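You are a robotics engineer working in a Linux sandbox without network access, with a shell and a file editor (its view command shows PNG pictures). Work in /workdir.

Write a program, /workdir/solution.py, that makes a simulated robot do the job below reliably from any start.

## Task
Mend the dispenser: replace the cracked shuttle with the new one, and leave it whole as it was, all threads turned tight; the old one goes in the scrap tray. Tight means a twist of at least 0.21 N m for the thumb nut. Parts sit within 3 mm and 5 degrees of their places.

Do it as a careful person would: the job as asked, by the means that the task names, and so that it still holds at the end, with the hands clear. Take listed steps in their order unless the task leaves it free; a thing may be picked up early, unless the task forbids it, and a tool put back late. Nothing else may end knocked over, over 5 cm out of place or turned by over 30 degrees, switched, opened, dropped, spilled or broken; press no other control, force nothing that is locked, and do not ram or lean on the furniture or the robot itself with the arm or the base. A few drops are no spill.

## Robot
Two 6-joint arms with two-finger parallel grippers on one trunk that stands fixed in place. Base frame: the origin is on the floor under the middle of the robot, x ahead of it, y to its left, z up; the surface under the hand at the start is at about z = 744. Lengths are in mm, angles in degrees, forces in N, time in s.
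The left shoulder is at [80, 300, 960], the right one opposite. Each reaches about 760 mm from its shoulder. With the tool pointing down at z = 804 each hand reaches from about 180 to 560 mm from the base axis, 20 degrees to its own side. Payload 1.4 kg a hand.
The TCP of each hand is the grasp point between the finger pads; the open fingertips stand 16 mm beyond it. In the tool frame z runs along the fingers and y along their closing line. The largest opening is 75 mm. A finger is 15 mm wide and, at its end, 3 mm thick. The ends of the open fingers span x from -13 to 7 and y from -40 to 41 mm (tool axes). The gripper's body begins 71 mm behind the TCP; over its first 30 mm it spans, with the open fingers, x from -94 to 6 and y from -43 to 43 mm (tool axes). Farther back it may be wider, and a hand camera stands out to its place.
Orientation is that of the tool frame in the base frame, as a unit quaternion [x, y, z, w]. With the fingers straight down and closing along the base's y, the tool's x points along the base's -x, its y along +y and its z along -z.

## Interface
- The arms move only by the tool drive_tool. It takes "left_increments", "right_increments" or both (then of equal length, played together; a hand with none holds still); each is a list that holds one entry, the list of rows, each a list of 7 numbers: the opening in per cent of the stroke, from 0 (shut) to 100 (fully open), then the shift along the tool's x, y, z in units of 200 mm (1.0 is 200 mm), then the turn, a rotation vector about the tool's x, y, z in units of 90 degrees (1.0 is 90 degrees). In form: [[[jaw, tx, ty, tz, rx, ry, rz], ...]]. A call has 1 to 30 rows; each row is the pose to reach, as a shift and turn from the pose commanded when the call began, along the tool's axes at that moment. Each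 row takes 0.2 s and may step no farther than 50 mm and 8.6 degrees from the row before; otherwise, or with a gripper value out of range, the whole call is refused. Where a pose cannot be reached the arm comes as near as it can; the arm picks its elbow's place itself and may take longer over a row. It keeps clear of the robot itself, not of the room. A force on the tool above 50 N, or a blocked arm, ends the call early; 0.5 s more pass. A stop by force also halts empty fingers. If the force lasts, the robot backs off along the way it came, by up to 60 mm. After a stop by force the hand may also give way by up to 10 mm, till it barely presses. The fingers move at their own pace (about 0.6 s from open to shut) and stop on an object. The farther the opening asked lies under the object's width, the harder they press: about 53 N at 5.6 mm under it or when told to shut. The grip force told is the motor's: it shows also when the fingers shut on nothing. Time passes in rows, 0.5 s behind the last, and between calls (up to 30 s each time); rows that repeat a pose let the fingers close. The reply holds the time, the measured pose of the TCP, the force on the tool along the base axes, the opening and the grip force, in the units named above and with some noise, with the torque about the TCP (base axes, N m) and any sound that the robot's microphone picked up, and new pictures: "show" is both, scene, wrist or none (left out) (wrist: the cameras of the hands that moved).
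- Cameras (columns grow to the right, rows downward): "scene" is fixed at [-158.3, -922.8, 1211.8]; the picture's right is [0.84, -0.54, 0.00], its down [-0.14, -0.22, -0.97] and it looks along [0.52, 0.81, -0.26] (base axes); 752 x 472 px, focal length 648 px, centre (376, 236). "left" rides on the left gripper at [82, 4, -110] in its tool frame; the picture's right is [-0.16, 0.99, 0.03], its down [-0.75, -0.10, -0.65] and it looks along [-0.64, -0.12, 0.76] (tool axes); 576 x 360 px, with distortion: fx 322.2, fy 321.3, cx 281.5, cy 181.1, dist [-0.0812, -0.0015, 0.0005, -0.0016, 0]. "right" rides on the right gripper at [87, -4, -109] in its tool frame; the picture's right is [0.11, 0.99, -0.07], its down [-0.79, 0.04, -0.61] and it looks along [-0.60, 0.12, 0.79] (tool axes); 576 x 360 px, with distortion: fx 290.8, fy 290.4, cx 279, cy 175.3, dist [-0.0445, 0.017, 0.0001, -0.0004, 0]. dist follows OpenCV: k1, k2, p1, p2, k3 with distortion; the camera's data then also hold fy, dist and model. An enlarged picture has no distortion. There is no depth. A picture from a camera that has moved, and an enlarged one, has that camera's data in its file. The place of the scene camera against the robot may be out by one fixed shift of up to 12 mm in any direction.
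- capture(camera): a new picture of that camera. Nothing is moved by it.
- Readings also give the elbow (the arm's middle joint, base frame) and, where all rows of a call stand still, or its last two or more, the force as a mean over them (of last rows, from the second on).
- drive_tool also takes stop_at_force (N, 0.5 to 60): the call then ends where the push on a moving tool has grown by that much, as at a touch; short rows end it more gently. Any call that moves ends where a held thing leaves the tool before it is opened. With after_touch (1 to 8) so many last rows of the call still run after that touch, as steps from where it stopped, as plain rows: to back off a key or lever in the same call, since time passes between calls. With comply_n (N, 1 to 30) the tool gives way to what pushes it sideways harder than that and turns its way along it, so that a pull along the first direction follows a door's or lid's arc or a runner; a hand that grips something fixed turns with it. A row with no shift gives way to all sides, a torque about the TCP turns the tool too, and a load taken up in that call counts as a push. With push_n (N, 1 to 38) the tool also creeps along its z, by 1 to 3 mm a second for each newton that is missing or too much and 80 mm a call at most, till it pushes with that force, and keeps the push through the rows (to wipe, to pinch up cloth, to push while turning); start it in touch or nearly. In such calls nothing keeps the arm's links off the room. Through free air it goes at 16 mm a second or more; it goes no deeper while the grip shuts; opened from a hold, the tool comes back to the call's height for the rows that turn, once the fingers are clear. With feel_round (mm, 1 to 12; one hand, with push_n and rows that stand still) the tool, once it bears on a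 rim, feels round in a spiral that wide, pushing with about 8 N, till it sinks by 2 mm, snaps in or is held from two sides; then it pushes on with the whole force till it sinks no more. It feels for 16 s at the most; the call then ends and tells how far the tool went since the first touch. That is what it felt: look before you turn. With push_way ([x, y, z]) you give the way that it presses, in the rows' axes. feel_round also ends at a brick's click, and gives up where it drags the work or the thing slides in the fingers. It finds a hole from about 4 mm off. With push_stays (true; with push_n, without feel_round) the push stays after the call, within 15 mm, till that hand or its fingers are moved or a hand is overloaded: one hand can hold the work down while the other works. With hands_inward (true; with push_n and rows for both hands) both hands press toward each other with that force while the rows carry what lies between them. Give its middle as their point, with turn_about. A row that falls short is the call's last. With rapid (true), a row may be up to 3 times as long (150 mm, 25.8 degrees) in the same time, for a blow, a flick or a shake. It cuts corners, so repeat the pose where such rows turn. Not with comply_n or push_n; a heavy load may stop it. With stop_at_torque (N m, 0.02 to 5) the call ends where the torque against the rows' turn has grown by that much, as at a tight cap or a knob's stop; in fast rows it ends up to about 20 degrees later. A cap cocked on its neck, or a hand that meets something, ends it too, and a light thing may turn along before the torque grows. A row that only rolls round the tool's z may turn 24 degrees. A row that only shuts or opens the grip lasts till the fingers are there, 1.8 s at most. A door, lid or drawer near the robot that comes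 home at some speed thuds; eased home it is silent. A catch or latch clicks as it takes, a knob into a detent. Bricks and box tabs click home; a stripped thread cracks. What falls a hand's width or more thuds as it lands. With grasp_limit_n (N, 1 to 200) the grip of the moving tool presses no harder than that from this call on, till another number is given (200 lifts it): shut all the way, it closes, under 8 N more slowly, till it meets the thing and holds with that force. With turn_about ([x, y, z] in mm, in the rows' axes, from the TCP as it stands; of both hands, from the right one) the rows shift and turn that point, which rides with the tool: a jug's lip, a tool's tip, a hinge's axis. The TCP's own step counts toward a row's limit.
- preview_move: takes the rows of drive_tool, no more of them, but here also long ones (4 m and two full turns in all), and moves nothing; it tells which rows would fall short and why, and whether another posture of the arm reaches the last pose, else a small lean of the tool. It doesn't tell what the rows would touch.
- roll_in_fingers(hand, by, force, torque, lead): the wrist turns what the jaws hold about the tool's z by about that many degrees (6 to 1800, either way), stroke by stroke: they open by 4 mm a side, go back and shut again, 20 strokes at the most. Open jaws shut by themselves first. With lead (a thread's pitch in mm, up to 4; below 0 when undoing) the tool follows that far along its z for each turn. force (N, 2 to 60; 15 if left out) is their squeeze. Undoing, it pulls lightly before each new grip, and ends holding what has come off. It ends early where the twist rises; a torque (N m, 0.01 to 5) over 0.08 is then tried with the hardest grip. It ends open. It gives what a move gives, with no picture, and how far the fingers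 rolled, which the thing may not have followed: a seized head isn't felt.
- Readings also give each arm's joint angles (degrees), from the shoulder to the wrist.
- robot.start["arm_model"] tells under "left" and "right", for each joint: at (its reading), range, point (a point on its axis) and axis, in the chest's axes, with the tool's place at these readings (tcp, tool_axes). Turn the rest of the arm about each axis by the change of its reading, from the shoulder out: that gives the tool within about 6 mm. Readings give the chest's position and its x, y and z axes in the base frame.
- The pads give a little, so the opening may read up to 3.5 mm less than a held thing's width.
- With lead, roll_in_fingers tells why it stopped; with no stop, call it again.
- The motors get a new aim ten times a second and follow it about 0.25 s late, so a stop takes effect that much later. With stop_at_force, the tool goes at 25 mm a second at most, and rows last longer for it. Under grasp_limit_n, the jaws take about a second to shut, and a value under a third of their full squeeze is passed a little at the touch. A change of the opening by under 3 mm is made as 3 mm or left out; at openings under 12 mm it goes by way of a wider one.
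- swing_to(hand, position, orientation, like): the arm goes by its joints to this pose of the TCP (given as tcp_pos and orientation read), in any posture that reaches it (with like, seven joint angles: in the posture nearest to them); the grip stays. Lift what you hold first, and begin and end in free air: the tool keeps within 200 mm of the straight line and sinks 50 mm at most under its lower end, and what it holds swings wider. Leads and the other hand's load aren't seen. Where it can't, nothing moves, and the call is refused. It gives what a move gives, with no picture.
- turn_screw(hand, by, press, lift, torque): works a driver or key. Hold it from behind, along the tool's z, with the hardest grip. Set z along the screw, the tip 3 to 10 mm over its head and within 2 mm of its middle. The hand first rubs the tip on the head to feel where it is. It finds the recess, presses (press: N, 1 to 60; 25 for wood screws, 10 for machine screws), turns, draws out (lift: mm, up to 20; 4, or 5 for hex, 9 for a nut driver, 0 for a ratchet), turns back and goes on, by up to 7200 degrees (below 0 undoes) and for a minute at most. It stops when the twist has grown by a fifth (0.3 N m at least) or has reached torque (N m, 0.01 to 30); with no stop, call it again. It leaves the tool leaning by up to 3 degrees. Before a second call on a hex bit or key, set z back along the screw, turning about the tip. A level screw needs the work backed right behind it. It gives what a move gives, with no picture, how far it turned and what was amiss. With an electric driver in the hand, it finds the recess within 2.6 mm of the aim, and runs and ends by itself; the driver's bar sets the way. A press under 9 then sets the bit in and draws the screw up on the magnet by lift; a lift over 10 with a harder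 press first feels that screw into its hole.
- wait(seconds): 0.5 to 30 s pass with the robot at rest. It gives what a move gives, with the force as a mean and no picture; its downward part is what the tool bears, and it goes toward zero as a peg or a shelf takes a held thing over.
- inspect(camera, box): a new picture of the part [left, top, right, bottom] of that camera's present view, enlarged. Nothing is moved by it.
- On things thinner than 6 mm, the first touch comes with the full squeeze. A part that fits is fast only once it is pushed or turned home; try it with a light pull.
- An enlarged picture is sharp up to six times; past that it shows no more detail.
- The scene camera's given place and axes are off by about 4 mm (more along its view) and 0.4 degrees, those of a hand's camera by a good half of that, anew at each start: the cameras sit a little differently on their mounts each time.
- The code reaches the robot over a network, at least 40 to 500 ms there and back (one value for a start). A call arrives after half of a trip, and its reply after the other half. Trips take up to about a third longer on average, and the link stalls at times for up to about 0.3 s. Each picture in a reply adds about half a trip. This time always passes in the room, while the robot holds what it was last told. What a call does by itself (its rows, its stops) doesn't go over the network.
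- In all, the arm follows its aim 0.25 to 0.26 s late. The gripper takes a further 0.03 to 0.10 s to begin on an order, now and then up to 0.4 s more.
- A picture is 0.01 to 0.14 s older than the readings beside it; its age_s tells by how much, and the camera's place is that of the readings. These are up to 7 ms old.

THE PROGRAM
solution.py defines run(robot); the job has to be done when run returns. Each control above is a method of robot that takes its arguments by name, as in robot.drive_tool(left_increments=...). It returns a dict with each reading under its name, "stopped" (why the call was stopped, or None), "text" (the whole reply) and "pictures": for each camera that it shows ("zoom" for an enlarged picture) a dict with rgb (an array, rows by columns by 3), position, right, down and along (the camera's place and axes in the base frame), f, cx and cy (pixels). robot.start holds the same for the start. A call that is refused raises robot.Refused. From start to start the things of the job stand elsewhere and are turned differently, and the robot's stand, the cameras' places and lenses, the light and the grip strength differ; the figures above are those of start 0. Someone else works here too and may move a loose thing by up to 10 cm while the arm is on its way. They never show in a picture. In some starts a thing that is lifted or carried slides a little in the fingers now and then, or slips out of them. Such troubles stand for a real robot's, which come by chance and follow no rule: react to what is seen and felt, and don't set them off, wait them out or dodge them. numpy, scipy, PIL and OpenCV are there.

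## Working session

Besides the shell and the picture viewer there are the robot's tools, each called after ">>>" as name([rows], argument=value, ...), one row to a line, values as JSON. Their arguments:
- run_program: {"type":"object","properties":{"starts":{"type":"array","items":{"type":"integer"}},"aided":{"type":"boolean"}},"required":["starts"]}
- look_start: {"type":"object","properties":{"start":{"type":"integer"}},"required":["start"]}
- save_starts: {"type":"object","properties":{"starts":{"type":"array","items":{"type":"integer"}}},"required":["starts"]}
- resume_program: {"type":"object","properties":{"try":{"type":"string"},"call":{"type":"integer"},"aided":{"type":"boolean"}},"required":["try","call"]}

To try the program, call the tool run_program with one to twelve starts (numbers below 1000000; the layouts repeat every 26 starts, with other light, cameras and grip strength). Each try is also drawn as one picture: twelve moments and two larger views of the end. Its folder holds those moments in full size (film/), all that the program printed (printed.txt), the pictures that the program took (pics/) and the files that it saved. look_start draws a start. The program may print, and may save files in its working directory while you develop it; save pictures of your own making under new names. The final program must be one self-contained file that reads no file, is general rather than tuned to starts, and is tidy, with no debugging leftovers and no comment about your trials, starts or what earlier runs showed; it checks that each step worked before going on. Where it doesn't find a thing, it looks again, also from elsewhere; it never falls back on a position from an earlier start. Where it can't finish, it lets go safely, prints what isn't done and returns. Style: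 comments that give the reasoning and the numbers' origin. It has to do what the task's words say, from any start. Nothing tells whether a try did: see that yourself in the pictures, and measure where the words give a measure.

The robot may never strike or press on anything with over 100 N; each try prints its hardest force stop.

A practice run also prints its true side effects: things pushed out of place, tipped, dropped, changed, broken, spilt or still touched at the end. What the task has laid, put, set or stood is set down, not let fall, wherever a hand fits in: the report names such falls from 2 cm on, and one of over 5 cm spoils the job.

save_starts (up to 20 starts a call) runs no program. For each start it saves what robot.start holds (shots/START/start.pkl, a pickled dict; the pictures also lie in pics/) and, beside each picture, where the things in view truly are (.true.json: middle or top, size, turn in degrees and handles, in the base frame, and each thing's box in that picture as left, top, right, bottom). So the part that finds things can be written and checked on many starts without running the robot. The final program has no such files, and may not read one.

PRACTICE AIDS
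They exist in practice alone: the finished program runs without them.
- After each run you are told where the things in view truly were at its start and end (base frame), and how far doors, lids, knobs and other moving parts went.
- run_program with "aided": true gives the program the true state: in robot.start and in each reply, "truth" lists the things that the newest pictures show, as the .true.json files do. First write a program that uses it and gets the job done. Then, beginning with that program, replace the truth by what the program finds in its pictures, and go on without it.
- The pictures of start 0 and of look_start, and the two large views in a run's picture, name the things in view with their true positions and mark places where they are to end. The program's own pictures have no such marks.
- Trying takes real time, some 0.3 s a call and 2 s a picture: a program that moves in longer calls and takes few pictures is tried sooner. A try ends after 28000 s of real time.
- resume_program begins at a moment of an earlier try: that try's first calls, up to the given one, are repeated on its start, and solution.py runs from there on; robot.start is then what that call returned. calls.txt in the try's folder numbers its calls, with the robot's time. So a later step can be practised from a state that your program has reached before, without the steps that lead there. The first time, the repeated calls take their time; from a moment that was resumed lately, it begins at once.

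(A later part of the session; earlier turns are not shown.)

```bash
cd /workdir && cat > summ.py <<'E'
import json,pickle,sys
for s in range(26):
    seen={}
    for c in ['scene','left','right']:
        for t in json.load(open(f'shots/{s}/pics/000_{c}.true.json'))['things']:
            seen[(t['name'],tuple(t.get('centre',t.get('top'))))]=t
    d=pickle.load(open(f'shots/{s}/start.pkl','rb'))
    print('== start',s,'scene',d['pictures']['scene']['position'],d['pictures']['scene']['f'],d['left_tcp_pos'],d['right_tcp_pos'], d['pictures']['left']['f'], d['pictures']['right']['f'])
    for (n,c),t in seen.items():
        if 'top' in t: continue
        if n in('guide plate','hopper tube','thumb nut') or 'cone' in n: continue
        print('   ',n,c,t['size'],t['yaw'],t.get('tilt'),t.get('foot_top_z'))
E
python3 summ.py
python3 - <<'E'
from PIL import Image
for k in range(0,26,9):
    im=Image.new('RGB',(752*3,472*3))
    for i,s in enumerate(range(k,min(k+9,26))):
        im.paste(Image.open(f'/workdir/shots/{s}/pics/000_scene.png'),(752*(i%3),472*(i//3)))
    im.save(f'/tmp/m{k}.jpg',quality=88)
E
```

```text
== start 0 scene [-158.3 -922.8 1211.8] 648.4 [396.6, 299.2, 883.8] [392.6, -299.6, 884.0] 322.2 290.8
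    dispenser base (520.0, 206.0, 829.0) [139.0, 169.0, 170.0] -48.0 0 [744.0, 914.0]
    shuttle (540.0, 14.0, 760.0) [33.0, 130.0, 31.0] 43.0 0 [745.0, 776.0]
    top plate (524.0, 210.0, 905.0) [130.0, 54.0, 33.0] -48.0 0 [888.0, 921.0]
    cracked shuttle (526.0, 212.0, 812.0) [33.0, 130.0, 31.0] -48.0 0 [796.0, 827.0]
    scrap tray (512.0, -153.0, 760.0) [117.0, 172.0, 30.0] -87.0 0 [744.0, 775.0]
    folded pink t-shirt (516.0, -571.0, 774.0) [163.0, 178.0, 20.0] -86.0 0 [763.0, 786.0]
    folded pink t-shirt (520.0, -578.0, 754.0) [163.0, 178.0, 20.0] -89.0 0 [743.0, 766.0]
    spinner leaflet (796.0, 465.0, 873.0) [406.0, 186.0, 256.0] 92.0 0 [744.0, 1001.0]
== start 1 scene [ 124.  1074.8 1174. ] 648.4 [319.3, 231.9, 1030.5] [395.8, -301.0, 883.4] 311.9 323.5
    dispenser base (506.0, 147.0, 816.0) [127.0, 155.0, 156.0] -97.0 0 [738.0, 894.0]
    shuttle (642.0, 201.0, 752.0) [30.0, 120.0, 29.0] 18.0 0 [738.0, 767.0]
    top plate (511.0, 146.0, 885.0) [120.0, 49.0, 30.0] -97.0 0 [870.0, 900.0]
    cracked shuttle (514.0, 146.0, 800.0) [30.0, 120.0, 29.0] -97.0 0 [786.0, 814.0]
    scrap tray (542.0, -167.0, 753.0) [102.0, 181.0, 29.0] -73.0 0 [738.0, 767.0]
    folded pink t-shirt (499.0, -558.0, 768.0) [163.0, 178.0, 20.0] -89.0 0 [756.0, 780.0]
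    folded pink t-shirt (503.0, -565.0, 748.0) [163.0, 178.0, 20.0] -91.0 0 [736.0, 760.0]
== start 2 scene [-148.2 -841.9 2103.7] 648.4 [392.0, 299.5, 890.4] [397.3, -301.3, 883.5] 321.2 285.9
    dispenser base (535.0, 145.0, 823.0) [124.0, 151.0, 152.0] -127.0 0 [747.0, 899.0]
    shuttle (527.0, -105.0, 761.0) [30.0, 117.0, 28.0] -94.0 0 [747.0, 775.0]
    top plate (539.0, 142.0, 890.0) [117.0, 48.0, 30.0] -127.0 0 [875.0, 905.0]
    cracked shuttle (541.0, 141.0, 807.0) [30.0, 117.0, 28.0] -127.0 0 [793.0, 821.0]
    scrap tray (512.0, -236.0, 762.0) [102.0, 164.0, 30.0] -87.0 0 [747.0, 777.0]
    folded pink t-shirt (473.0, -671.0, 777.0) [163.0, 178.0, 20.0] -88.0 0 [765.0, 788.0]
    folded pink t-shirt (477.0, -678.0, 757.0) [163.0, 178.0, 20.0] -90.0 0 [745.0, 768.0]
    spinner leaflet (779.0, 358.0, 870.0) [390.0, 179.0, 247.0] 91.0 0 [747.0, 993.0]
    dispenser leaflet (776.0, -73.0, 870.0) [390.0, 179.0, 247.0] -81.0 0 [747.0, 993.0]
    kit leaflet (773.0, -516.0, 870.0) [390.0, 179.0, 247.0] 110.0 0 [747.0, 993.0]
== start 3 scene [ 324.5  673.8 1356.9] 648.4 [272.2, 194.2, 1031.8] [392.8, -300.8, 884.3] 294.0 306.0
    dispenser base (532.0, 180.0, 813.0) [134.0, 163.0, 164.0] -73.0 0 [731.0, 895.0]
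    shuttle (535.0, -27.0, 746.0) [32.0, 126.0, 30.0] -84.0 0 [731.0, 761.0]
    top plate (537.0, 182.0, 885.0) [126.0, 52.0, 32.0] -73.0 0 [869.0, 901.0]
    cracked shuttle (540.0, 183.0, 796.0) [32.0, 126.0, 30.0] -73.0 0 [781.0, 811.0]
    scrap tray (537.0, -222.0, 746.0) [109.0, 161.0, 30.0] -76.0 0 [731.0, 761.0]
    folded pink t-shirt (544.0, -633.0, 761.0) [163.0, 178.0, 20.0] -84.0 0 [749.0, 772.0]
    folded pink t-shirt (548.0, -640.0, 741.0) [163.0, 178.0, 20.0] -87.0 0 [729.0, 752.0]
== start 4 scene [ 172.9 -174.5 1727.3] 518.0 [396.5, 297.9, 883.5] [395.9, -302.4, 883.7] 286.3 289.5
    dispenser base (466.0, 187.0, 820.0) [139.0, 169.0, 170.0] -77.0 0 [735.0, 905.0]
    shuttle (391.0, -6.0, 751.0) [33.0, 130.0, 31.0] 35.0 0 [735.0, 766.0]
    top plate (471.0, 188.0, 896.0) [130.0, 54.0, 33.0] -77.0 0 [879.0, 912.0]
    cracked shuttle (474.0, 189.0, 803.0) [33.0, 130.0, 31.0] -77.0 0 [787.0, 818.0]
    scrap tray (478.0, -242.0, 749.0) [119.0, 166.0, 28.0] -105.0 0 [735.0, 763.0]
    folded pink t-shirt (397.0, -685.0, 745.0) [163.0, 178.0, 20.0] -96.0 0 [734.0, 757.0]
    dispenser leaflet (764.0, -125.0, 874.0) [439.0, 201.0, 277.0] -95.0 0 [735.0, 1013.0]
    spinner leaflet (805.0, 314.0, 874.0) [439.0, 201.0, 277.0] 85.0 0 [735.0, 1013.0]
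== start 5 scene [ 241.5 -470.6 1527.8] 434.5 [397.4, 300.4, 883.5] [398.1, -302.0, 883.8] 333.4 337.8
    dispenser base (486.0, 252.0, 826.0) [125.0, 151.0, 153.0] -143.0 0 [750.0, 902.0]
    shuttle (437.0, -6.0, 764.0) [30.0, 117.0, 28.0] 146.0 0 [750.0, 778.0]
    top plate (489.0, 248.0, 894.0) [117.0, 48.0, 30.0] -143.0 0 [879.0, 908.0]
    cracked shuttle (490.0, 245.0, 810.0) [30.0, 117.0, 28.0] -143.0 0 [796.0, 824.0]
    scrap tray (540.0, -163.0, 765.0) [107.0, 179.0, 31.0] -73.0 0 [750.0, 780.0]
    folded pink t-shirt (534.0, -556.0, 780.0) [163.0, 178.0, 20.0] -83.0 0 [768.0, 791.0]
    folded pink t-shirt (539.0, -563.0, 760.0) [163.0, 178.0, 20.0] -85.0 0 [748.0, 771.0]
    spinner leaflet (744.0, 496.0, 883.0) [422.0, 194.0, 267.0] 96.0 0 [750.0, 1017.0]
== start 6 scene [ 282.5 -716.6 1328.8] 483.9 [294.8, 161.1, 1028.4] [252.6, -105.5, 1028.2] 341.1 352.7
    dispenser base (536.0, 95.0, 812.0) [129.0, 156.0, 158.0] -64.0 0 [733.0, 891.0]
    shuttle (355.0, 50.0, 748.0) [31.0, 121.0, 29.0] -162.0 0 [733.0, 762.0]
    top plate (541.0, 97.0, 882.0) [121.0, 50.0, 31.0] -64.0 0 [866.0, 897.0]
    cracked shuttle (543.0, 98.0, 796.0) [31.0, 121.0, 29.0] -64.0 0 [781.0, 810.0]
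    scrap tray (476.0, -212.0, 748.0) [117.0, 177.0, 29.0] -99.0 0 [733.0, 762.0]
== start 7 scene [ 250.2 -173.4 1684. ] 491.1 [397.3, 297.5, 884.0] [397.0, -302.2, 883.6] 328.7 315.2
    dispenser base (532.0, 144.0, 824.0) [141.0, 172.0, 173.0] -91.0 0 [738.0, 911.0]
    shuttle (482.0, -33.0, 754.0) [34.0, 133.0, 32.0] -140.0 0 [738.0, 769.0]
    top plate (537.0, 144.0, 901.0) [133.0, 55.0, 34.0] -91.0 0 [884.0, 918.0]
    cracked shuttle (541.0, 144.0, 806.0) [34.0, 133.0, 32.0] -91.0 0 [790.0, 822.0]
    scrap tray (514.0, -184.0, 752.0) [107.0, 178.0, 28.0] -102.0 0 [738.0, 765.0]
    folded pink t-shirt (482.0, -597.0, 768.0) [163.0, 178.0, 20.0] -89.0 0 [756.0, 779.0]
    folded pink t-shirt (486.0, -605.0, 748.0) [163.0, 178.0, 20.0] -92.0 0 [736.0, 759.0]
    kit leaflet (766.0, -482.0, 876.0) [439.0, 201.0, 277.0] 103.0 0 [738.0, 1015.0]
== start 8 scene [  38.6  -12.8 1492.1] 322.1 [396.8, 302.0, 883.6] [395.6, -300.1, 883.7] 348.9 324.3
    dispenser base (453.0, 181.0, 827.0) [140.0, 171.0, 172.0] -63.0 0 [741.0, 913.0]
    shuttle (396.0, 0.0, 757.0) [33.0, 132.0, 31.0] -149.0 0 [741.0, 772.0]
    top plate (458.0, 184.0, 903.0) [132.0, 54.0, 33.0] -63.0 0 [886.0, 920.0]
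    cracked shuttle (461.0, 186.0, 809.0) [33.0, 132.0, 31.0] -63.0 0 [793.0, 825.0]
    scrap tray (406.0, -152.0, 756.0) [103.0, 174.0, 29.0] -108.0 0 [741.0, 770.0]
    folded pink t-shirt (319.0, -586.0, 771.0) [163.0, 178.0, 20.0] -94.0 0 [759.0, 783.0]
    kit leaflet (616.0, -521.0, 877.0) [431.0, 198.0, 272.0] 70.0 0 [741.0, 1013.0]
    folded pink t-shirt (322.0, -593.0, 751.0) [163.0, 178.0, 20.0] -97.0 0 [739.0, 763.0]
    spinner leaflet (736.0, 403.0, 877.0) [431.0, 198.0, 272.0] 85.0 0 [741.0, 1013.0]
    dispenser leaflet (692.0, -35.0, 877.0) [431.0, 198.0, 272.0] -95.0 0 [741.0, 1013.0]
== start 9 scene [-196.2 1243.3 1751.4] 648.4 [306.2, 299.4, 884.5] [392.4, -299.5, 884.3] 288.7 288.3
    dispenser base (461.0, 255.0, 830.0) [132.0, 160.0, 161.0] -4.0 0 [749.0, 910.0]
    shuttle (582.0, 75.0, 764.0) [31.0, 124.0, 29.0] -7.0 0 [749.0, 779.0]
    top plate (462.0, 260.0, 901.0) [124.0, 51.0, 31.0] -4.0 0 [885.0, 917.0]
    cracked shuttle (462.0, 263.0, 813.0) [31.0, 124.0, 29.0] -4.0 0 [798.0, 828.0]
    folded pink t-shirt (469.0, -579.0, 779.0) [163.0, 178.0, 20.0] -88.0 0 [767.0, 791.0]
    folded pink t-shirt (473.0, -587.0, 759.0) [163.0, 178.0, 20.0] -90.0 0 [747.0, 771.0]
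    scrap tray (425.0, 19.0, 763.0) [117.0, 178.0, 28.0] -104.0 0 [749.0, 777.0]
== start 10 scene [ 267.5  -64.3 1762.1] 648.4 [398.8, 297.6, 884.0] [395.9, -302.2, 883.7] 341.2 297.5
    dispenser base (503.0, 87.0, 830.0) [134.0, 163.0, 164.0] -113.0 0 [748.0, 912.0]
    shuttle (544.0, -119.0, 763.0) [32.0, 126.0, 30.0] 125.0 0 [748.0, 778.0]
    top plate (508.0, 85.0, 903.0) [126.0, 52.0, 32.0] -113.0 0 [887.0, 919.0]
    cracked shuttle (511.0, 84.0, 813.0) [32.0, 126.0, 30.0] -113.0 0 [798.0, 828.0]
    scrap tray (569.0, -261.0, 764.0) [115.0, 178.0, 31.0] -97.0 0 [748.0, 779.0]
    folded pink t-shirt (533.0, -680.0, 778.0) [163.0, 178.0, 20.0] -86.0 0 [766.0, 790.0]
    spinner leaflet (808.0, 357.0, 887.0) [439.0, 201.0, 277.0] 93.0 0 [748.0, 1025.0]
    folded pink t-shirt (538.0, -688.0, 758.0) [163.0, 178.0, 20.0] -89.0 0 [746.0, 770.0]
== start 11 scene [  31.2    7.8 1482.4] 355.2 [395.1, 296.5, 887.5] [396.8, -301.3, 883.7] 313.0 291.2
    dispenser base (513.0, 182.0, 830.0) [141.0, 171.0, 172.0] -110.0 0 [744.0, 916.0]
    shuttle (567.0, 0.0, 760.0) [34.0, 132.0, 32.0] 33.0 0 [744.0, 775.0]
    top plate (518.0, 180.0, 906.0) [132.0, 55.0, 34.0] -110.0 0 [889.0, 923.0]
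    cracked shuttle (521.0, 179.0, 812.0) [34.0, 132.0, 32.0] -110.0 0 [796.0, 828.0]
    scrap tray (491.0, -174.0, 759.0) [114.0, 165.0, 30.0] -93.0 0 [744.0, 774.0]
    folded pink t-shirt (411.0, -600.0, 774.0) [163.0, 178.0, 20.0] -94.0 0 [762.0, 785.0]
    folded pink t-shirt (414.0, -608.0, 754.0) [163.0, 178.0, 20.0] -97.0 0 [742.0, 765.0]
    kit leaflet (778.0, -495.0, 867.0) [391.0, 179.0, 247.0] 84.0 0 [744.0, 991.0]
    dispenser leaflet (764.0, -45.0, 867.0) [391.0, 179.0, 247.0] -89.0 0 [744.0, 991.0]
== start 12 scene [ -44.   755.6 1085.6] 647.7 [214.0, 331.1, 1024.5] [397.1, -302.5, 883.5] 306.4 347.0
    dispenser base (405.0, 291.0, 811.0) [126.0, 154.0, 155.0] -101.0 0 [734.0, 888.0]
    shuttle (353.0, 110.0, 748.0) [30.0, 119.0, 28.0] 133.0 0 [734.0, 762.0]
    top plate (410.0, 290.0, 880.0) [119.0, 49.0, 30.0] -101.0 0 [865.0, 895.0]
    cracked shuttle (413.0, 289.0, 795.0) [30.0, 119.0, 28.0] -101.0 0 [781.0, 809.0]
    scrap tray (399.0, -139.0, 750.0) [109.0, 162.0, 32.0] -106.0 0 [734.0, 766.0]
    folded pink t-shirt (331.0, -562.0, 764.0) [163.0, 178.0, 20.0] -91.0 0 [752.0, 775.0]
    folded pink t-shirt (335.0, -569.0, 744.0) [163.0, 178.0, 20.0] -94.0 0 [732.0, 755.0]
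    kit leaflet (657.0, -464.0, 872.0) [439.0, 201.0, 277.0] 94.0 0 [734.0, 1011.0]
    dispenser leaflet (676.0, 8.0, 872.0) [439.0, 201.0, 277.0] -92.0 0 [734.0, 1011.0]
== start 13 scene [-174.6  102.9 1440.5] 648.4 [397.3, 299.6, 883.8] [397.3, -299.5, 883.6] 322.5 302.9
    dispenser base (465.0, 57.0, 833.0) [136.0, 165.0, 166.0] -35.0 0 [750.0, 916.0]
    shuttle (626.0, -78.0, 765.0) [32.0, 127.0, 30.0] 130.0 0 [750.0, 780.0]
    top plate (468.0, 61.0, 906.0) [127.0, 53.0, 32.0] -35.0 0 [890.0, 922.0]
    cracked shuttle (469.0, 64.0, 816.0) [32.0, 127.0, 30.0] -35.0 0 [800.0, 831.0]
    spinner leaflet (532.0, 503.0, 888.0) [439.0, 201.0, 277.0] 130.0 0 [750.0, 1027.0]
    scrap tray (712.0, -135.0, 764.0) [116.0, 182.0, 28.0] -41.0 0 [750.0, 778.0]
    dispenser leaflet (812.0, 163.0, 888.0) [439.0, 201.0, 277.0] -50.0 0 [750.0, 1027.0]
== start 14 scene [ 189.7 -128.8 1703.8] 450.5 [306.5, 298.5, 884.4] [306.6, -299.1, 884.7] 331.4 311.7
    dispenser base (457.0, 240.0, 825.0) [137.0, 166.0, 167.0] -174.0 0 [741.0, 909.0]
    shuttle (416.0, 52.0, 757.0) [33.0, 129.0, 31.0] 97.0 0 [741.0, 772.0]
    top plate (458.0, 234.0, 899.0) [129.0, 53.0, 33.0] -174.0 0 [883.0, 915.0]
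    cracked shuttle (458.0, 231.0, 808.0) [33.0, 129.0, 31.0] -174.0 0 [792.0, 823.0]
    folded pink t-shirt (364.0, -532.0, 771.0) [163.0, 178.0, 20.0] -94.0 0 [760.0, 783.0]
    folded pink t-shirt (367.0, -539.0, 751.0) [163.0, 178.0, 20.0] -96.0 0 [740.0, 763.0]
    scrap tray (458.0, -101.0, 756.0) [115.0, 157.0, 29.0] -110.0 0 [741.0, 770.0]
    kit leaflet (648.0, -426.0, 875.0) [422.0, 194.0, 267.0] 130.0 0 [741.0, 1008.0]
== start 15 scene [ 450.7 -505.9 1583.5] 575.7 [392.0, 301.0, 890.8] [396.0, -302.5, 883.5] 310.2 324.9
    dispenser base (405.0, 115.0, 826.0) [127.0, 155.0, 156.0] -54.0 0 [748.0, 904.0]
    shuttle (506.0, -22.0, 762.0) [30.0, 120.0, 29.0] -46.0 0 [748.0, 777.0]
    top plate (409.0, 119.0, 895.0) [120.0, 49.0, 30.0] -54.0 0 [880.0, 910.0]
    cracked shuttle (411.0, 120.0, 810.0) [30.0, 120.0, 29.0] -54.0 0 [796.0, 824.0]
    spinner leaflet (425.0, 547.0, 886.0) [435.0, 200.0, 275.0] 135.0 0 [748.0, 1023.0]
    dispenser leaflet (732.0, 232.0, 886.0) [435.0, 200.0, 275.0] -45.0 0 [748.0, 1023.0]
    scrap tray (649.0, -70.0, 763.0) [110.0, 163.0, 30.0] -53.0 0 [748.0, 778.0]
== start 16 scene [ 132.2  279.7 2015.8] 648.4 [397.5, 302.4, 884.1] [396.1, -302.3, 883.6] 341.6 331.4
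    dispenser base (522.0, 196.0, 818.0) [135.0, 164.0, 165.0] -61.0 0 [736.0, 901.0]
    shuttle (469.0, -54.0, 751.0) [32.0, 127.0, 30.0] 78.0 0 [736.0, 766.0]
    top plate (527.0, 198.0, 891.0) [127.0, 52.0, 32.0] -61.0 0 [875.0, 907.0]
    cracked shuttle (529.0, 200.0, 801.0) [32.0, 127.0, 30.0] -61.0 0 [786.0, 816.0]
    scrap tray (532.0, -173.0, 751.0) [109.0, 184.0, 30.0] -77.0 0 [736.0, 766.0]
    folded pink t-shirt (546.0, -582.0, 766.0) [163.0, 178.0, 20.0] -83.0 0 [754.0, 778.0]
    folded pink t-shirt (551.0, -588.0, 746.0) [163.0, 178.0, 20.0] -86.0 0 [734.0, 758.0]
    spinner leaflet (769.0, 468.0, 868.0) [419.0, 192.0, 265.0] 96.0 0 [736.0, 1001.0]
== start 17 scene [ 469.4 -575.8 1560. ] 520.2 [306.5, 300.6, 884.2] [397.2, -302.6, 883.4] 326.7 293.7
    dispenser base (434.0, 78.0, 824.0) [143.0, 174.0, 176.0] -106.0 0 [736.0, 911.0]
    shuttle (532.0, -74.0, 752.0) [34.0, 135.0, 32.0] -75.0 0 [736.0, 768.0]
    top plate (440.0, 76.0, 901.0) [135.0, 56.0, 34.0] -106.0 0 [884.0, 919.0]
    cracked shuttle (443.0, 75.0, 805.0) [34.0, 135.0, 32.0] -106.0 0 [789.0, 821.0]
    spinner leaflet (402.0, 483.0, 872.0) [432.0, 198.0, 273.0] 135.0 0 [736.0, 1009.0]
    scrap tray (642.0, -152.0, 751.0) [113.0, 163.0, 30.0] -51.0 0 [736.0, 766.0]
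    dispenser leaflet (710.0, 169.0, 872.0) [432.0, 198.0, 273.0] -45.0 0 [736.0, 1009.0]
== start 18 scene [  78.8 -516.9 1880.3] 648.4 [304.4, 250.4, 1032.7] [397.1, -299.5, 883.2] 299.1 318.6
    dispenser base (529.0, 231.0, 820.0) [125.0, 152.0, 153.0] -165.0 0 [743.0, 896.0]
    shuttle (567.0, 72.0, 757.0) [30.0, 117.0, 28.0] 130.0 0 [743.0, 771.0]
    top plate (530.0, 226.0, 887.0) [117.0, 48.0, 30.0] -165.0 0 [873.0, 902.0]
    cracked shuttle (531.0, 223.0, 804.0) [30.0, 117.0, 28.0] -165.0 0 [790.0, 818.0]
    scrap tray (516.0, -92.0, 759.0) [108.0, 161.0, 32.0] -127.0 0 [743.0, 775.0]
    folded pink t-shirt (503.0, -608.0, 773.0) [163.0, 178.0, 20.0] -86.0 0 [762.0, 785.0]
    folded pink t-shirt (508.0, -615.0, 753.0) [163.0, 178.0, 20.0] -89.0 0 [742.0, 765.0]
== start 19 scene [ 296.4 -114.9 1736.5] 536.6 [396.7, 297.9, 883.9] [397.0, -299.3, 883.6] 281.9 300.3
    dispenser base (530.0, 145.0, 825.0) [129.0, 157.0, 158.0] -85.0 0 [746.0, 903.0]
    shuttle (562.0, -81.0, 760.0) [31.0, 121.0, 29.0] -91.0 0 [746.0, 775.0]
    top plate (536.0, 146.0, 894.0) [121.0, 50.0, 31.0] -85.0 0 [879.0, 910.0]
    cracked shuttle (538.0, 146.0, 808.0) [31.0, 121.0, 29.0] -85.0 0 [794.0, 823.0]
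    scrap tray (550.0, -239.0, 760.0) [112.0, 172.0, 29.0] -88.0 0 [746.0, 774.0]
    folded pink t-shirt (498.0, -658.0, 776.0) [163.0, 178.0, 20.0] -88.0 0 [764.0, 787.0]
    folded pink t-shirt (503.0, -665.0, 756.0) [163.0, 178.0, 20.0] -90.0 0 [744.0, 767.0]
    spinner leaflet (801.0, 372.0, 884.0) [439.0, 201.0, 277.0] 91.0 0 [746.0, 1023.0]
== start 20 scene [ -598.6 -1716.9  1270.7] 648.4 [396.4, 300.3, 883.7] [396.3, -299.5, 883.6] 335.7 319.9
    dispenser base (530.0, 122.0, 818.0) [131.0, 159.0, 160.0] -93.0 0 [738.0, 898.0]
    shuttle (487.0, -36.0, 753.0) [31.0, 123.0, 29.0] 77.0 0 [738.0, 767.0]
    top plate (535.0, 122.0, 889.0) [123.0, 51.0, 31.0] -93.0 0 [874.0, 905.0]
    cracked shuttle (538.0, 122.0, 802.0) [31.0, 123.0, 29.0] -93.0 0 [787.0, 816.0]
    scrap tray (476.0, -214.0, 753.0) [102.0, 174.0, 30.0] -98.0 0 [738.0, 768.0]
    folded pink t-shirt (424.0, -636.0, 768.0) [163.0, 178.0, 20.0] -91.0 0 [756.0, 780.0]
    folded pink t-shirt (428.0, -643.0, 748.0) [163.0, 178.0, 20.0] -94.0 0 [736.0, 760.0]
    spinner leaflet (789.0, 373.0, 877.0) [439.0, 201.0, 277.0] 88.0 0 [738.0, 1015.0]
    dispenser leaflet (769.0, -66.0, 877.0) [439.0, 201.0, 277.0] -92.0 0 [738.0, 1015.0]
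    kit leaflet (776.0, -509.0, 877.0) [439.0, 201.0, 277.0] 87.0 0 [738.0, 1015.0]
== start 21 scene [ 152.1  736.1 1211.6] 633.6 [306.6, 300.3, 885.2] [396.9, -299.2, 884.5] 277.8 308.4
    dispenser base (485.0, 218.0, 835.0) [139.0, 169.0, 170.0] -62.0 0 [750.0, 920.0]
    shuttle (545.0, 45.0, 765.0) [33.0, 131.0, 31.0] 80.0 0 [750.0, 781.0]
    top plate (490.0, 221.0, 910.0) [131.0, 54.0, 33.0] -62.0 0 [894.0, 927.0]
    cracked shuttle (493.0, 222.0, 817.0) [33.0, 131.0, 31.0] -62.0 0 [802.0, 833.0]
    scrap tray (494.0, -181.0, 764.0) [114.0, 158.0, 29.0] -106.0 0 [750.0, 779.0]
    folded pink t-shirt (472.0, -613.0, 780.0) [163.0, 178.0, 20.0] -87.0 0 [768.0, 791.0]
    folded pink t-shirt (477.0, -620.0, 760.0) [163.0, 178.0, 20.0] -90.0 0 [748.0, 771.0]
== start 22 scene [ 272.7   66.4 1700.5] 570.9 [394.7, 301.3, 886.2] [397.2, -302.3, 883.4] 289.1 299.6
    dispenser base (512.0, 139.0, 826.0) [131.0, 159.0, 160.0] -101.0 0 [746.0, 906.0]
    shuttle (553.0, -23.0, 761.0) [31.0, 123.0, 29.0] -136.0 0 [746.0, 775.0]
    top plate (517.0, 138.0, 897.0) [123.0, 51.0, 31.0] -101.0 0 [882.0, 913.0]
    cracked shuttle (520.0, 138.0, 809.0) [31.0, 123.0, 29.0] -101.0 0 [795.0, 824.0]
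    scrap tray (515.0, -157.0, 762.0) [119.0, 159.0, 32.0] -108.0 0 [746.0, 778.0]
    folded pink t-shirt (464.0, -583.0, 776.0) [163.0, 178.0, 20.0] -90.0 0 [764.0, 788.0]
    folded pink t-shirt (468.0, -590.0, 756.0) [163.0, 178.0, 20.0] -93.0 0 [744.0, 767.0]
    kit leaflet (781.0, -465.0, 885.0) [439.0, 201.0, 277.0] 77.0 0 [746.0, 1023.0]
== start 23 scene [  32.6   14.9 1485.2] 364.9 [395.7, 299.1, 885.3] [396.9, -302.5, 883.7] 332.6 339.7
    dispenser base (470.0, 229.0, 823.0) [126.0, 153.0, 154.0] -90.0 0 [746.0, 900.0]
    shuttle (409.0, -14.0, 760.0) [30.0, 118.0, 28.0] 108.0 0 [746.0, 774.0]
    top plate (475.0, 229.0, 891.0) [118.0, 49.0, 30.0] -90.0 0 [876.0, 906.0]
    cracked shuttle (478.0, 229.0, 807.0) [30.0, 118.0, 28.0] -90.0 0 [793.0, 821.0]
    scrap tray (460.0, -132.0, 760.0) [105.0, 170.0, 29.0] -97.0 0 [746.0, 775.0]
    folded pink t-shirt (424.0, -621.0, 776.0) [163.0, 178.0, 20.0] -90.0 0 [764.0, 787.0]
    folded pink t-shirt (428.0, -628.0, 756.0) [163.0, 178.0, 20.0] -93.0 0 [744.0, 767.0]
    spinner leaflet (772.0, 394.0, 884.0) [439.0, 201.0, 277.0] 89.0 0 [746.0, 1023.0]
    kit leaflet (746.0, -544.0, 884.0) [439.0, 201.0, 277.0] 75.0 0 [746.0, 1023.0]
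    dispenser leaflet (759.0, -46.0, 884.0) [439.0, 201.0, 277.0] -91.0 0 [746.0, 1023.0]
== start 24 scene [ 582.4  534.9 1528.5] 648.4 [295.8, 154.7, 1029.1] [397.3, -301.1, 884.1] 366.5 340.3
    dispenser base (522.0, 117.0, 812.0) [131.0, 159.0, 160.0] -136.0 0 [732.0, 892.0]
    shuttle (403.0, -13.0, 747.0) [31.0, 123.0, 29.0] 160.0 0 [732.0, 761.0]
    top plate (526.0, 113.0, 883.0) [123.0, 51.0, 31.0] -136.0 0 [868.0, 899.0]
    cracked shuttle (528.0, 111.0, 796.0) [31.0, 123.0, 29.0] -136.0 0 [781.0, 810.0]
    scrap tray (319.0, -152.0, 748.0) [108.0, 163.0, 31.0] -142.0 0 [732.0, 763.0]
    dispenser leaflet (619.0, -247.0, 871.0) [439.0, 201.0, 277.0] -139.0 0 [732.0, 1009.0]
    kit leaflet (276.0, -573.0, 871.0) [439.0, 201.0, 277.0] 15.0 0 [732.0, 1009.0]
== start 25 scene [  25.9   -7.8 1477.2] 341.9 [396.9, 298.8, 884.1] [396.7, -302.2, 883.7] 362.6 306.6
    dispenser base (497.0, 146.0, 817.0) [133.0, 162.0, 163.0] -112.0 0 [735.0, 898.0]
    shuttle (537.0, -97.0, 750.0) [32.0, 125.0, 30.0] -156.0 0 [735.0, 765.0]
    top plate (502.0, 144.0, 889.0) [125.0, 52.0, 32.0] -112.0 0 [873.0, 905.0]
    cracked shuttle (505.0, 142.0, 800.0) [32.0, 125.0, 30.0] -112.0 0 [785.0, 814.0]
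    scrap tray (474.0, -245.0, 749.0) [103.0, 173.0, 29.0] -97.0 0 [735.0, 764.0]
    folded pink t-shirt (403.0, -636.0, 765.0) [163.0, 178.0, 20.0] -93.0 0 [753.0, 777.0]
    folded pink t-shirt (406.0, -644.0, 745.0) [163.0, 178.0, 20.0] -96.0 0 [733.0, 756.0]
    kit leaflet (706.0, -532.0, 869.0) [424.0, 194.0, 268.0] 82.0 0 [735.0, 1003.0]
    spinner leaflet (803.0, 359.0, 869.0) [424.0, 194.0, 268.0] 86.0 0 [735.0, 1003.0]
    dispenser leaflet (767.0, -79.0, 869.0) [424.0, 194.0, 268.0] -94.0 0 [735.0, 1003.0]
```

View /tmp/m0.jpg

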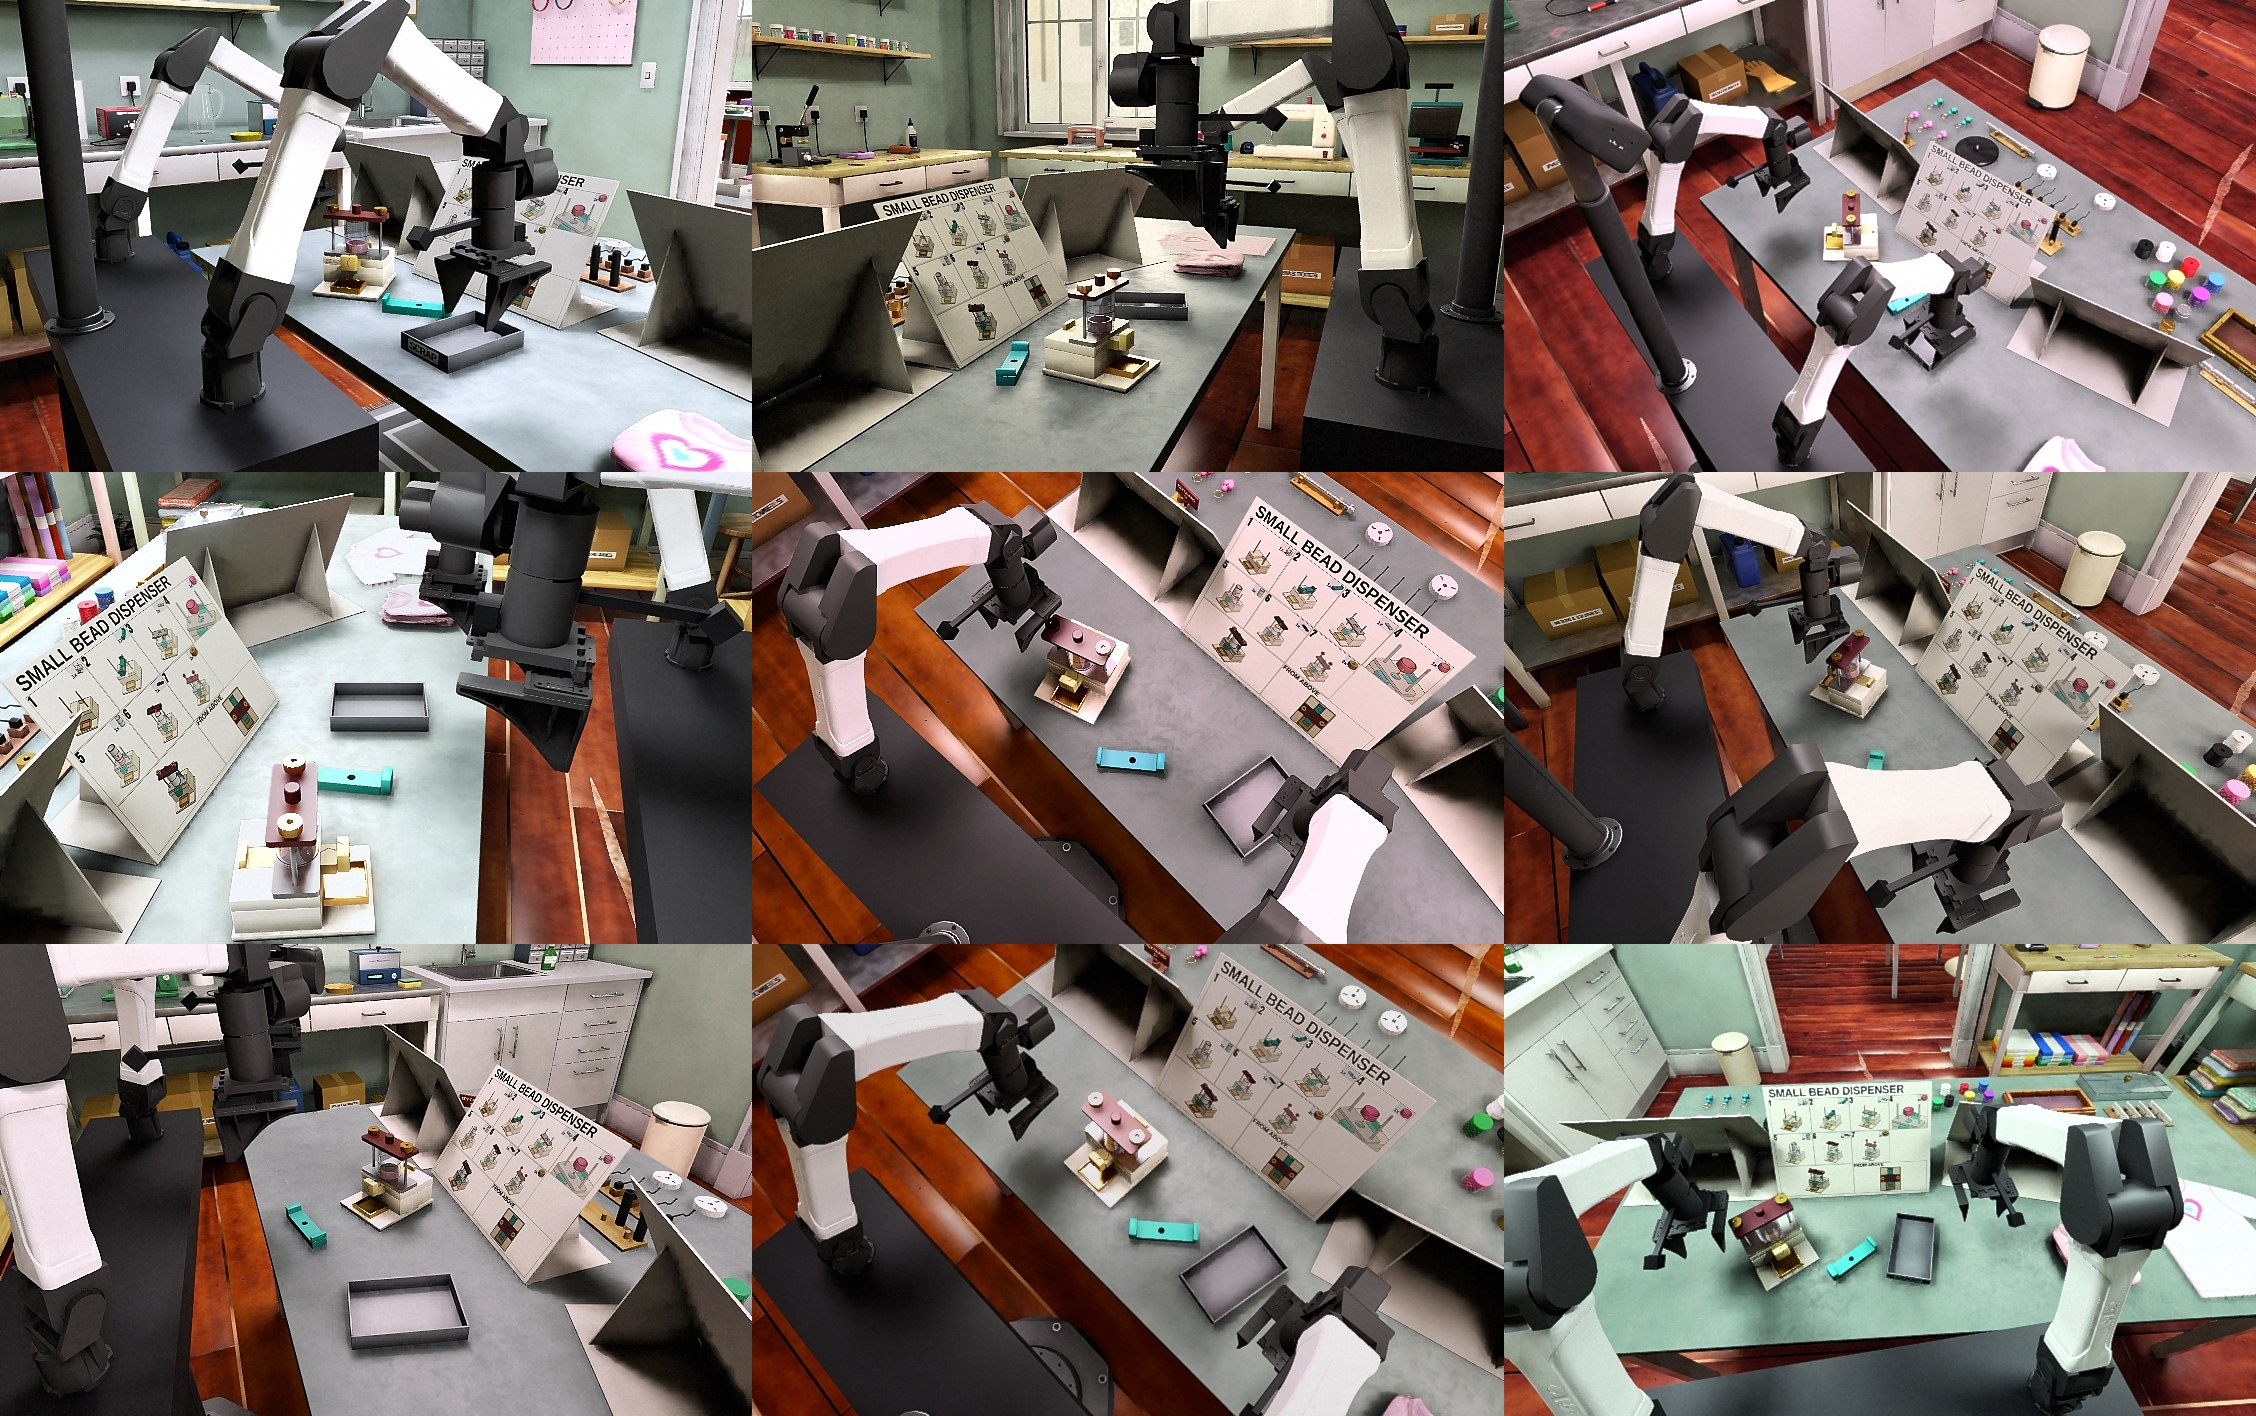

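```bash
cd /workdir && cat > solution.py <<'E'
import numpy as np, pickle
from PIL import Image
def run(robot):
    tr=robot.start.get('truth')
    print(type(tr)); print(tr)
    sc=robot.start['pictures']['scene']
    def proj(p):
        d=np.array(p)-sc['position']; z=d@sc['along']
        return sc['cx']+sc['f']*(d@sc['right'])/z, sc['cy']+sc['f']*(d@sc['down'])/z, z
    things=tr if isinstance(tr,list) else tr['things']
    for t in things:
        if t['name'] in('dispenser base','shuttle'):
            u,v,z=proj(t['centre']); h=130*sc['f']/z
            r=robot.inspect(camera='scene',box=[int(u-h),int(v-h),int(u+h),int(v+h)])
            print(r['text']); print({k:(v if k!='rgb' else v.shape) for k,v in r['pictures']['zoom'].items()})
        if t['name']=='dispenser leaflet':
            b=t['box']
            w=(b[2]-b[0]);h=b[3]-b[1]
            for i in range(2):
                for j in range(2):
                    r=robot.inspect(camera='scene',box=[int(b[0]+i*w*.42),int(b[1]+j*h*.42),int(b[0]+i*w*.42+w*.58),int(b[1]+j*h*.42+h*.58)])
E
```

```text
(no output)
```

>>> run_program(starts=[4,1], aided=true)

```text
start 4: the program crashed; ended at 1 s after 2 calls; force stops 0; side effects: none; picture: runs/003_start4/film.png
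truly, at the start (base frame, mm): dispenser base middle [466.0, 187.0, 820.0], turned -77.0 degrees; shuttle middle [391.0, -6.0, 751.0], turned 35.0 degrees; guide plate middle [471.0, 188.0, 809.0], turned -77.0 degrees; pink hopper cone middle [471.0, 188.0, 818.0], turned -77.0 degrees; hopper tube middle [471.0, 188.0, 849.0], turned -77.0 degrees; top plate middle [471.0, 188.0, 896.0], turned -77.0 degrees; thumb nut middle [459.0, 239.0, 901.0], turned -77.0 degrees; thumb nut middle [483.0, 138.0, 901.0], turned -77.0 degrees; cracked shuttle middle [474.0, 189.0, 803.0], turned -77.0 degrees; scrap tray top [478.0, -242.0, 739.0], turned -105.0 degrees; scrap tray middle [478.0, -242.0, 749.0], turned -105.0 degrees; folded pink t-shirt middle [397.0, -685.0, 745.0], turned -96.0 degrees; dispenser leaflet middle [764.0, -125.0, 874.0], turned -95.0 degrees; spinner leaflet middle [805.0, 314.0, 874.0], turned 85.0 degrees
truly, at the end (base frame, mm): dispenser base middle [466.0, 187.0, 820.0], turned -77.0 degrees; shuttle middle [391.0, -6.0, 751.0], turned 35.0 degrees; guide plate middle [471.0, 188.0, 809.0], turned -77.0 degrees; pink hopper cone middle [471.0, 188.0, 818.0], turned -77.0 degrees; hopper tube middle [471.0, 188.0, 849.0], turned -77.0 degrees; top plate middle [471.0, 188.0, 896.0], turned -77.0 degrees; thumb nut middle [459.0, 239.0, 901.0], turned -77.0 degrees; thumb nut middle [483.0, 138.0, 901.0], turned -77.0 degrees; cracked shuttle middle [474.0, 189.0, 803.0], turned -77.0 degrees; scrap tray top [478.0, -242.0, 739.0], turned -105.0 degrees; scrap tray middle [478.0, -242.0, 749.0], turned -105.0 degrees; folded pink t-shirt middle [397.0, -685.0, 745.0], turned -96.0 degrees; dispenser leaflet middle [764.0, -125.0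, 874.0], turned -95.0 degrees; spinner leaflet middle [805.0, 314.0, 874.0], turned 85.0 degrees
 [804.0, 813.0]}, {'name': 'pink hopper cone', 'centre': [471.0, 188.0, 818.0], 'size': [44.0, 44.0, 26.0], 'yaw': -77.0, 'tilt': 0, 'foot_top_z': [805.0, 831.0]}, {'name': 'hopper tube', 'centre': [471.0, 188.0, 849.0], 'size': [52.0, 52.0, 72.0], 'yaw': -77.0, 'tilt': 0, 'foot_top_z': [813.0, 885.0]}, {'name': 'top plate', 'centre': [471.0, 188.0, 896.0], 'size': [130.0, 54.0, 33.0], 'yaw': -77.0, 'tilt': 0, 'foot_top_z': [879.0, 912.0]}, {'name': 'thumb nut', 'centre': [459.0, 239.0, 901.0], 'size': [26.0, 26.0, 16.0], 'yaw': -77.0, 'tilt': 0, 'foot_top_z': [893.0, 909.0]}, {'name': 'thumb nut', 'centre': [483.0, 138.0, 901.0], 'size': [26.0, 26.0, 16.0], 'yaw': -77.0, 'tilt': 0, 'foot_top_z': [893.0, 909.0]}, {'name': 'cracked shuttle', 'centre': [474.0, 189.0, 803.0], 'size': [33.0, 130.0, 31.0], 'yaw': -77.0, 'tilt': 0, 'foot_top_z': [787.0, 818.0]}, {'name': 'scrap tray', 'top': [478.0, -242.0, 739.0], 'size': [110.0, 158.0], 'yaw': -105.0}, {'name': 'scrap tray', 'centre': [478.0, -242.0, 749.0], 'size': [119.0, 166.0, 28.0], 'yaw': -105.0, 'tilt': 0, 'foot_top_z': [735.0, 763.0]}, {'name': 'folded pink t-shirt', 'centre': [397.0, -685.0, 745.0], 'size': [163.0, 178.0, 20.0], 'yaw': -96.0, 'tilt': 0, 'foot_top_z': [734.0, 757.0]}, {'name': 'dispenser leaflet', 'centre': [764.0, -125.0, 874.0], 'size': [439.0, 201.0, 277.0], 'yaw': -95.0, 'tilt': 0, 'foot_top_z': [735.0, 1013.0]}, {'name': 'spinner leaflet', 'centre': [805.0, 314.0, 874.0], 'size': [439.0, 201.0, 277.0], 'yaw': 85.0, 'tilt': 0, 'foot_top_z': [735.0, 1013.0]}]
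3.55 times; it has an f, cx and cy of its own
{'position': array([ 172.9, -174.5, 1727.3]), 'right': array([ 0.6473, -0.7622,  0.    ]), 'down': array([-0.7098, -0.6028, -0.3645]), 'along': array([ 0.2778,  0.2359, -0.9312]), 'f': 1838.5, 'cx': 533.9, 'cy': 411.7, 'age_s': 0.127, 'rgb': (472, 752, 3)}
3.55 times; it has an f, cx and cy of its own
{'position': array([ 172.9, -174.5, 1727.3]), 'right': array([ 0.6473, -0.7622,  0.    ]), 'down': array([-0.7098, -0.6028, -0.3645]), 'along': array([ 0.2778,  0.2359, -0.9312]), 'f': 1838.5, 'cx': 354.7, 'cy': 56.8, 'age_s': 0.066, 'rgb': (472, 752, 3)}
Traceback (most recent call last):
  File "solution.py", line 17, in run
    b=t['box']
      ~^^^^^^^
KeyError: 'box'

start 1: the program ran to its end; ended at 0 s after 2 calls; force stops 0; side effects: none; picture: runs/003_start1/film.png
truly, at the start (base frame, mm): dispenser base middle [506.0, 147.0, 816.0], turned -97.0 degrees; shuttle middle [642.0, 201.0, 752.0], turned 18.0 degrees; guide plate middle [511.0, 146.0, 805.0], turned -97.0 degrees; pink hopper cone middle [511.0, 146.0, 814.0], turned -97.0 degrees; hopper tube middle [511.0, 146.0, 842.0], turned -97.0 degrees; top plate middle [511.0, 146.0, 885.0], turned -97.0 degrees; thumb nut middle [517.0, 194.0, 890.0], turned -97.0 degrees; thumb nut middle [506.0, 99.0, 890.0], turned -97.0 degrees; cracked shuttle middle [514.0, 146.0, 800.0], turned -97.0 degrees; scrap tray top [542.0, -167.0, 742.0], turned -73.0 degrees; scrap tray middle [542.0, -167.0, 753.0], turned -73.0 degrees; folded pink t-shirt middle [499.0, -558.0, 768.0], turned -89.0 degrees; folded pink t-shirt middle [503.0, -565.0, 748.0], turned -91.0 degrees
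truly, at the end (base frame, mm): dispenser base middle [506.0, 147.0, 816.0], turned -97.0 degrees; shuttle middle [642.0, 201.0, 752.0], turned 18.0 degrees; guide plate middle [511.0, 146.0, 805.0], turned -97.0 degrees; pink hopper cone middle [511.0, 146.0, 814.0], turned -97.0 degrees; hopper tube middle [511.0, 146.0, 842.0], turned -97.0 degrees; top plate middle [511.0, 146.0, 885.0], turned -97.0 degrees; thumb nut middle [517.0, 194.0, 890.0], turned -97.0 degrees; thumb nut middle [506.0, 99.0, 890.0], turned -97.0 degrees; cracked shuttle middle [514.0, 146.0, 800.0], turned -97.0 degrees; scrap tray top [542.0, -167.0, 742.0], turned -73.0 degrees; scrap tray middle [542.0, -167.0, 753.0], turned -73.0 degrees; folded pink t-shirt middle [499.0, -558.0, 768.0], turned -89.0 degrees; folded pink t-shirt middle [503.0, -565.0, 748.0], turned -91.0 degrees
<class 'list'>
[{'name': 'dispenser base', 'centre': [506.0, 147.0, 816.0], 'size': [127.0, 155.0, 156.0], 'yaw': -97.0, 'tilt': 0, 'foot_top_z': [738.0, 894.0]}, {'name': 'shuttle', 'centre': [642.0, 201.0, 752.0], 'size': [30.0, 120.0, 29.0], 'yaw': 18.0, 'tilt': 0, 'foot_top_z': [738.0, 767.0]}, {'name': 'guide plate', 'centre': [511.0, 146.0, 805.0], 'size': [120.0, 49.0, 8.0], 'yaw': -97.0, 'tilt': 0, 'foot_top_z': [802.0, 809.0]}, {'name': 'pink hopper cone', 'centre': [511.0, 146.0, 814.0], 'size': [40.0, 40.0, 24.0], 'yaw': -97.0, 'tilt': 0, 'foot_top_z': [803.0, 826.0]}, {'name': 'hopper tube', 'centre': [511.0, 146.0, 842.0], 'size': [48.0, 48.0, 67.0], 'yaw': -97.0, 'tilt': 0, 'foot_top_z': [809.0, 876.0]}, {'name': 'top plate', 'centre': [511.0, 146.0, 885.0], 'size': [120.0, 49.0, 30.0], 'yaw': -97.0, 'tilt': 0, 'foot_top_z': [870.0, 900.0]}, {'name': 'thumb nut', 'centre': [517.0, 194.0, 890.0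], 'size': [24.0, 24.0, 14.0], 'yaw': -97.0, 'tilt': 0, 'foot_top_z': [883.0, 898.0]}, {'name': 'thumb nut', 'centre': [506.0, 99.0, 890.0], 'size': [24.0, 24.0, 14.0], 'yaw': -97.0, 'tilt': 0, 'foot_top_z': [883.0, 898.0]}, {'name': 'cracked shuttle', 'centre': [514.0, 146.0, 800.0], 'size': [30.0, 120.0, 29.0], 'yaw': -97.0, 'tilt': 0, 'foot_top_z': [786.0, 814.0]}, {'name': 'scrap tray', 'top': [542.0, -167.0, 742.0], 'size': [94.0, 172.0], 'yaw': -73.0}, {'name': 'scrap tray', 'centre': [542.0, -167.0, 753.0], 'size': [102.0, 181.0, 29.0], 'yaw': -73.0, 'tilt': 0, 'foot_top_z': [738.0, 767.0]}, {'name': 'folded pink t-shirt', 'centre': [499.0, -558.0, 768.0], 'size': [163.0, 178.0, 20.0], 'yaw': -89.0, 'tilt': 0, 'foot_top_z': [756.0, 780.0]}, {'name': 'folded pink t-shirt', 'centre': [503.0, -565.0, 748.0], 'size': [163.0, 178.0, 20.0], 'yaw': -91.0, 'tilt': 0, 'foot_top_z': [736.0, 760.0]}]
2.95 times; it has an f, cx and cy of its own
{'position': array([ 124. , 1074.8, 1174. ]), 'right': array([-0.9365, -0.3507,  0.    ]), 'down': array([-0.0707,  0.1887, -0.9795]), 'along': array([ 0.3435, -0.9173, -0.2015]), 'f': 1912.8, 'cx': 435.0, 'cy': -32.4, 'age_s': 0.046, 'rgb': (472, 752, 3)}
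2.97 times; it has an f, cx and cy of its own
{'position': array([ 124. , 1074.8, 1174. ]), 'right': array([-0.9365, -0.3507,  0.    ]), 'down': array([-0.0707,  0.1887, -0.9795]), 'along': array([ 0.3435, -0.9173, -0.2015]), 'f': 1924.8, 'cx': 701.1, 'cy': -145.5, 'age_s': 0.04, 'rgb': (472, 752, 3)}
```

```bash
cd /workdir && ls -R runs | head -60; cat runs/003_start4/calls.txt; python3 - <<'E'
from PIL import Image
import glob
fs=sorted(glob.glob('/workdir/runs/003_start*/pics/*zoom*.png'))
print(fs)
im=Image.new('RGB',(752*2,472*2))
for i,f in enumerate(fs): im.paste(Image.open(f),(752*(i%2),472*(i//2)))
im.save('/tmp/a.png')
E
```

```text
runs:
003_start1
003_start4

runs/003_start1:
calls.txt
film
film.png
pics
printed.txt
solution.py

runs/003_start1/film:
00_0s.png
01_0s.png
02_0s.png
03_0s.png
04_0s.png
05_0s.png
06_0s.png
07_0s.png
08_0s.png
09_0s.png
10_0s.png
11_0s.png

runs/003_start1/pics:
000_left.json
000_left.png
000_right.json
000_right.png
000_scene.json
000_scene.png
001_zoom.json
001_zoom.png
002_zoom.json
002_zoom.png

runs/003_start4:
calls.txt
film
film.png
pics
printed.txt
solution.py

runs/003_start4/film:
00_0s.png
01_0s.png
02_0s.png
03_0s.png
04_0s.png
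05_0s.png
06_1s.png
07_1s.png
08_1s.png
09_1s.png
10_1s.png
11_1s.png

1 0.1 s inspect
2 0.5 s inspect
['/workdir/runs/003_start1/pics/001_zoom.png', '/workdir/runs/003_start1/pics/002_zoom.png', '/workdir/runs/003_start4/pics/001_zoom.png', '/workdir/runs/003_start4/pics/002_zoom.png']
```

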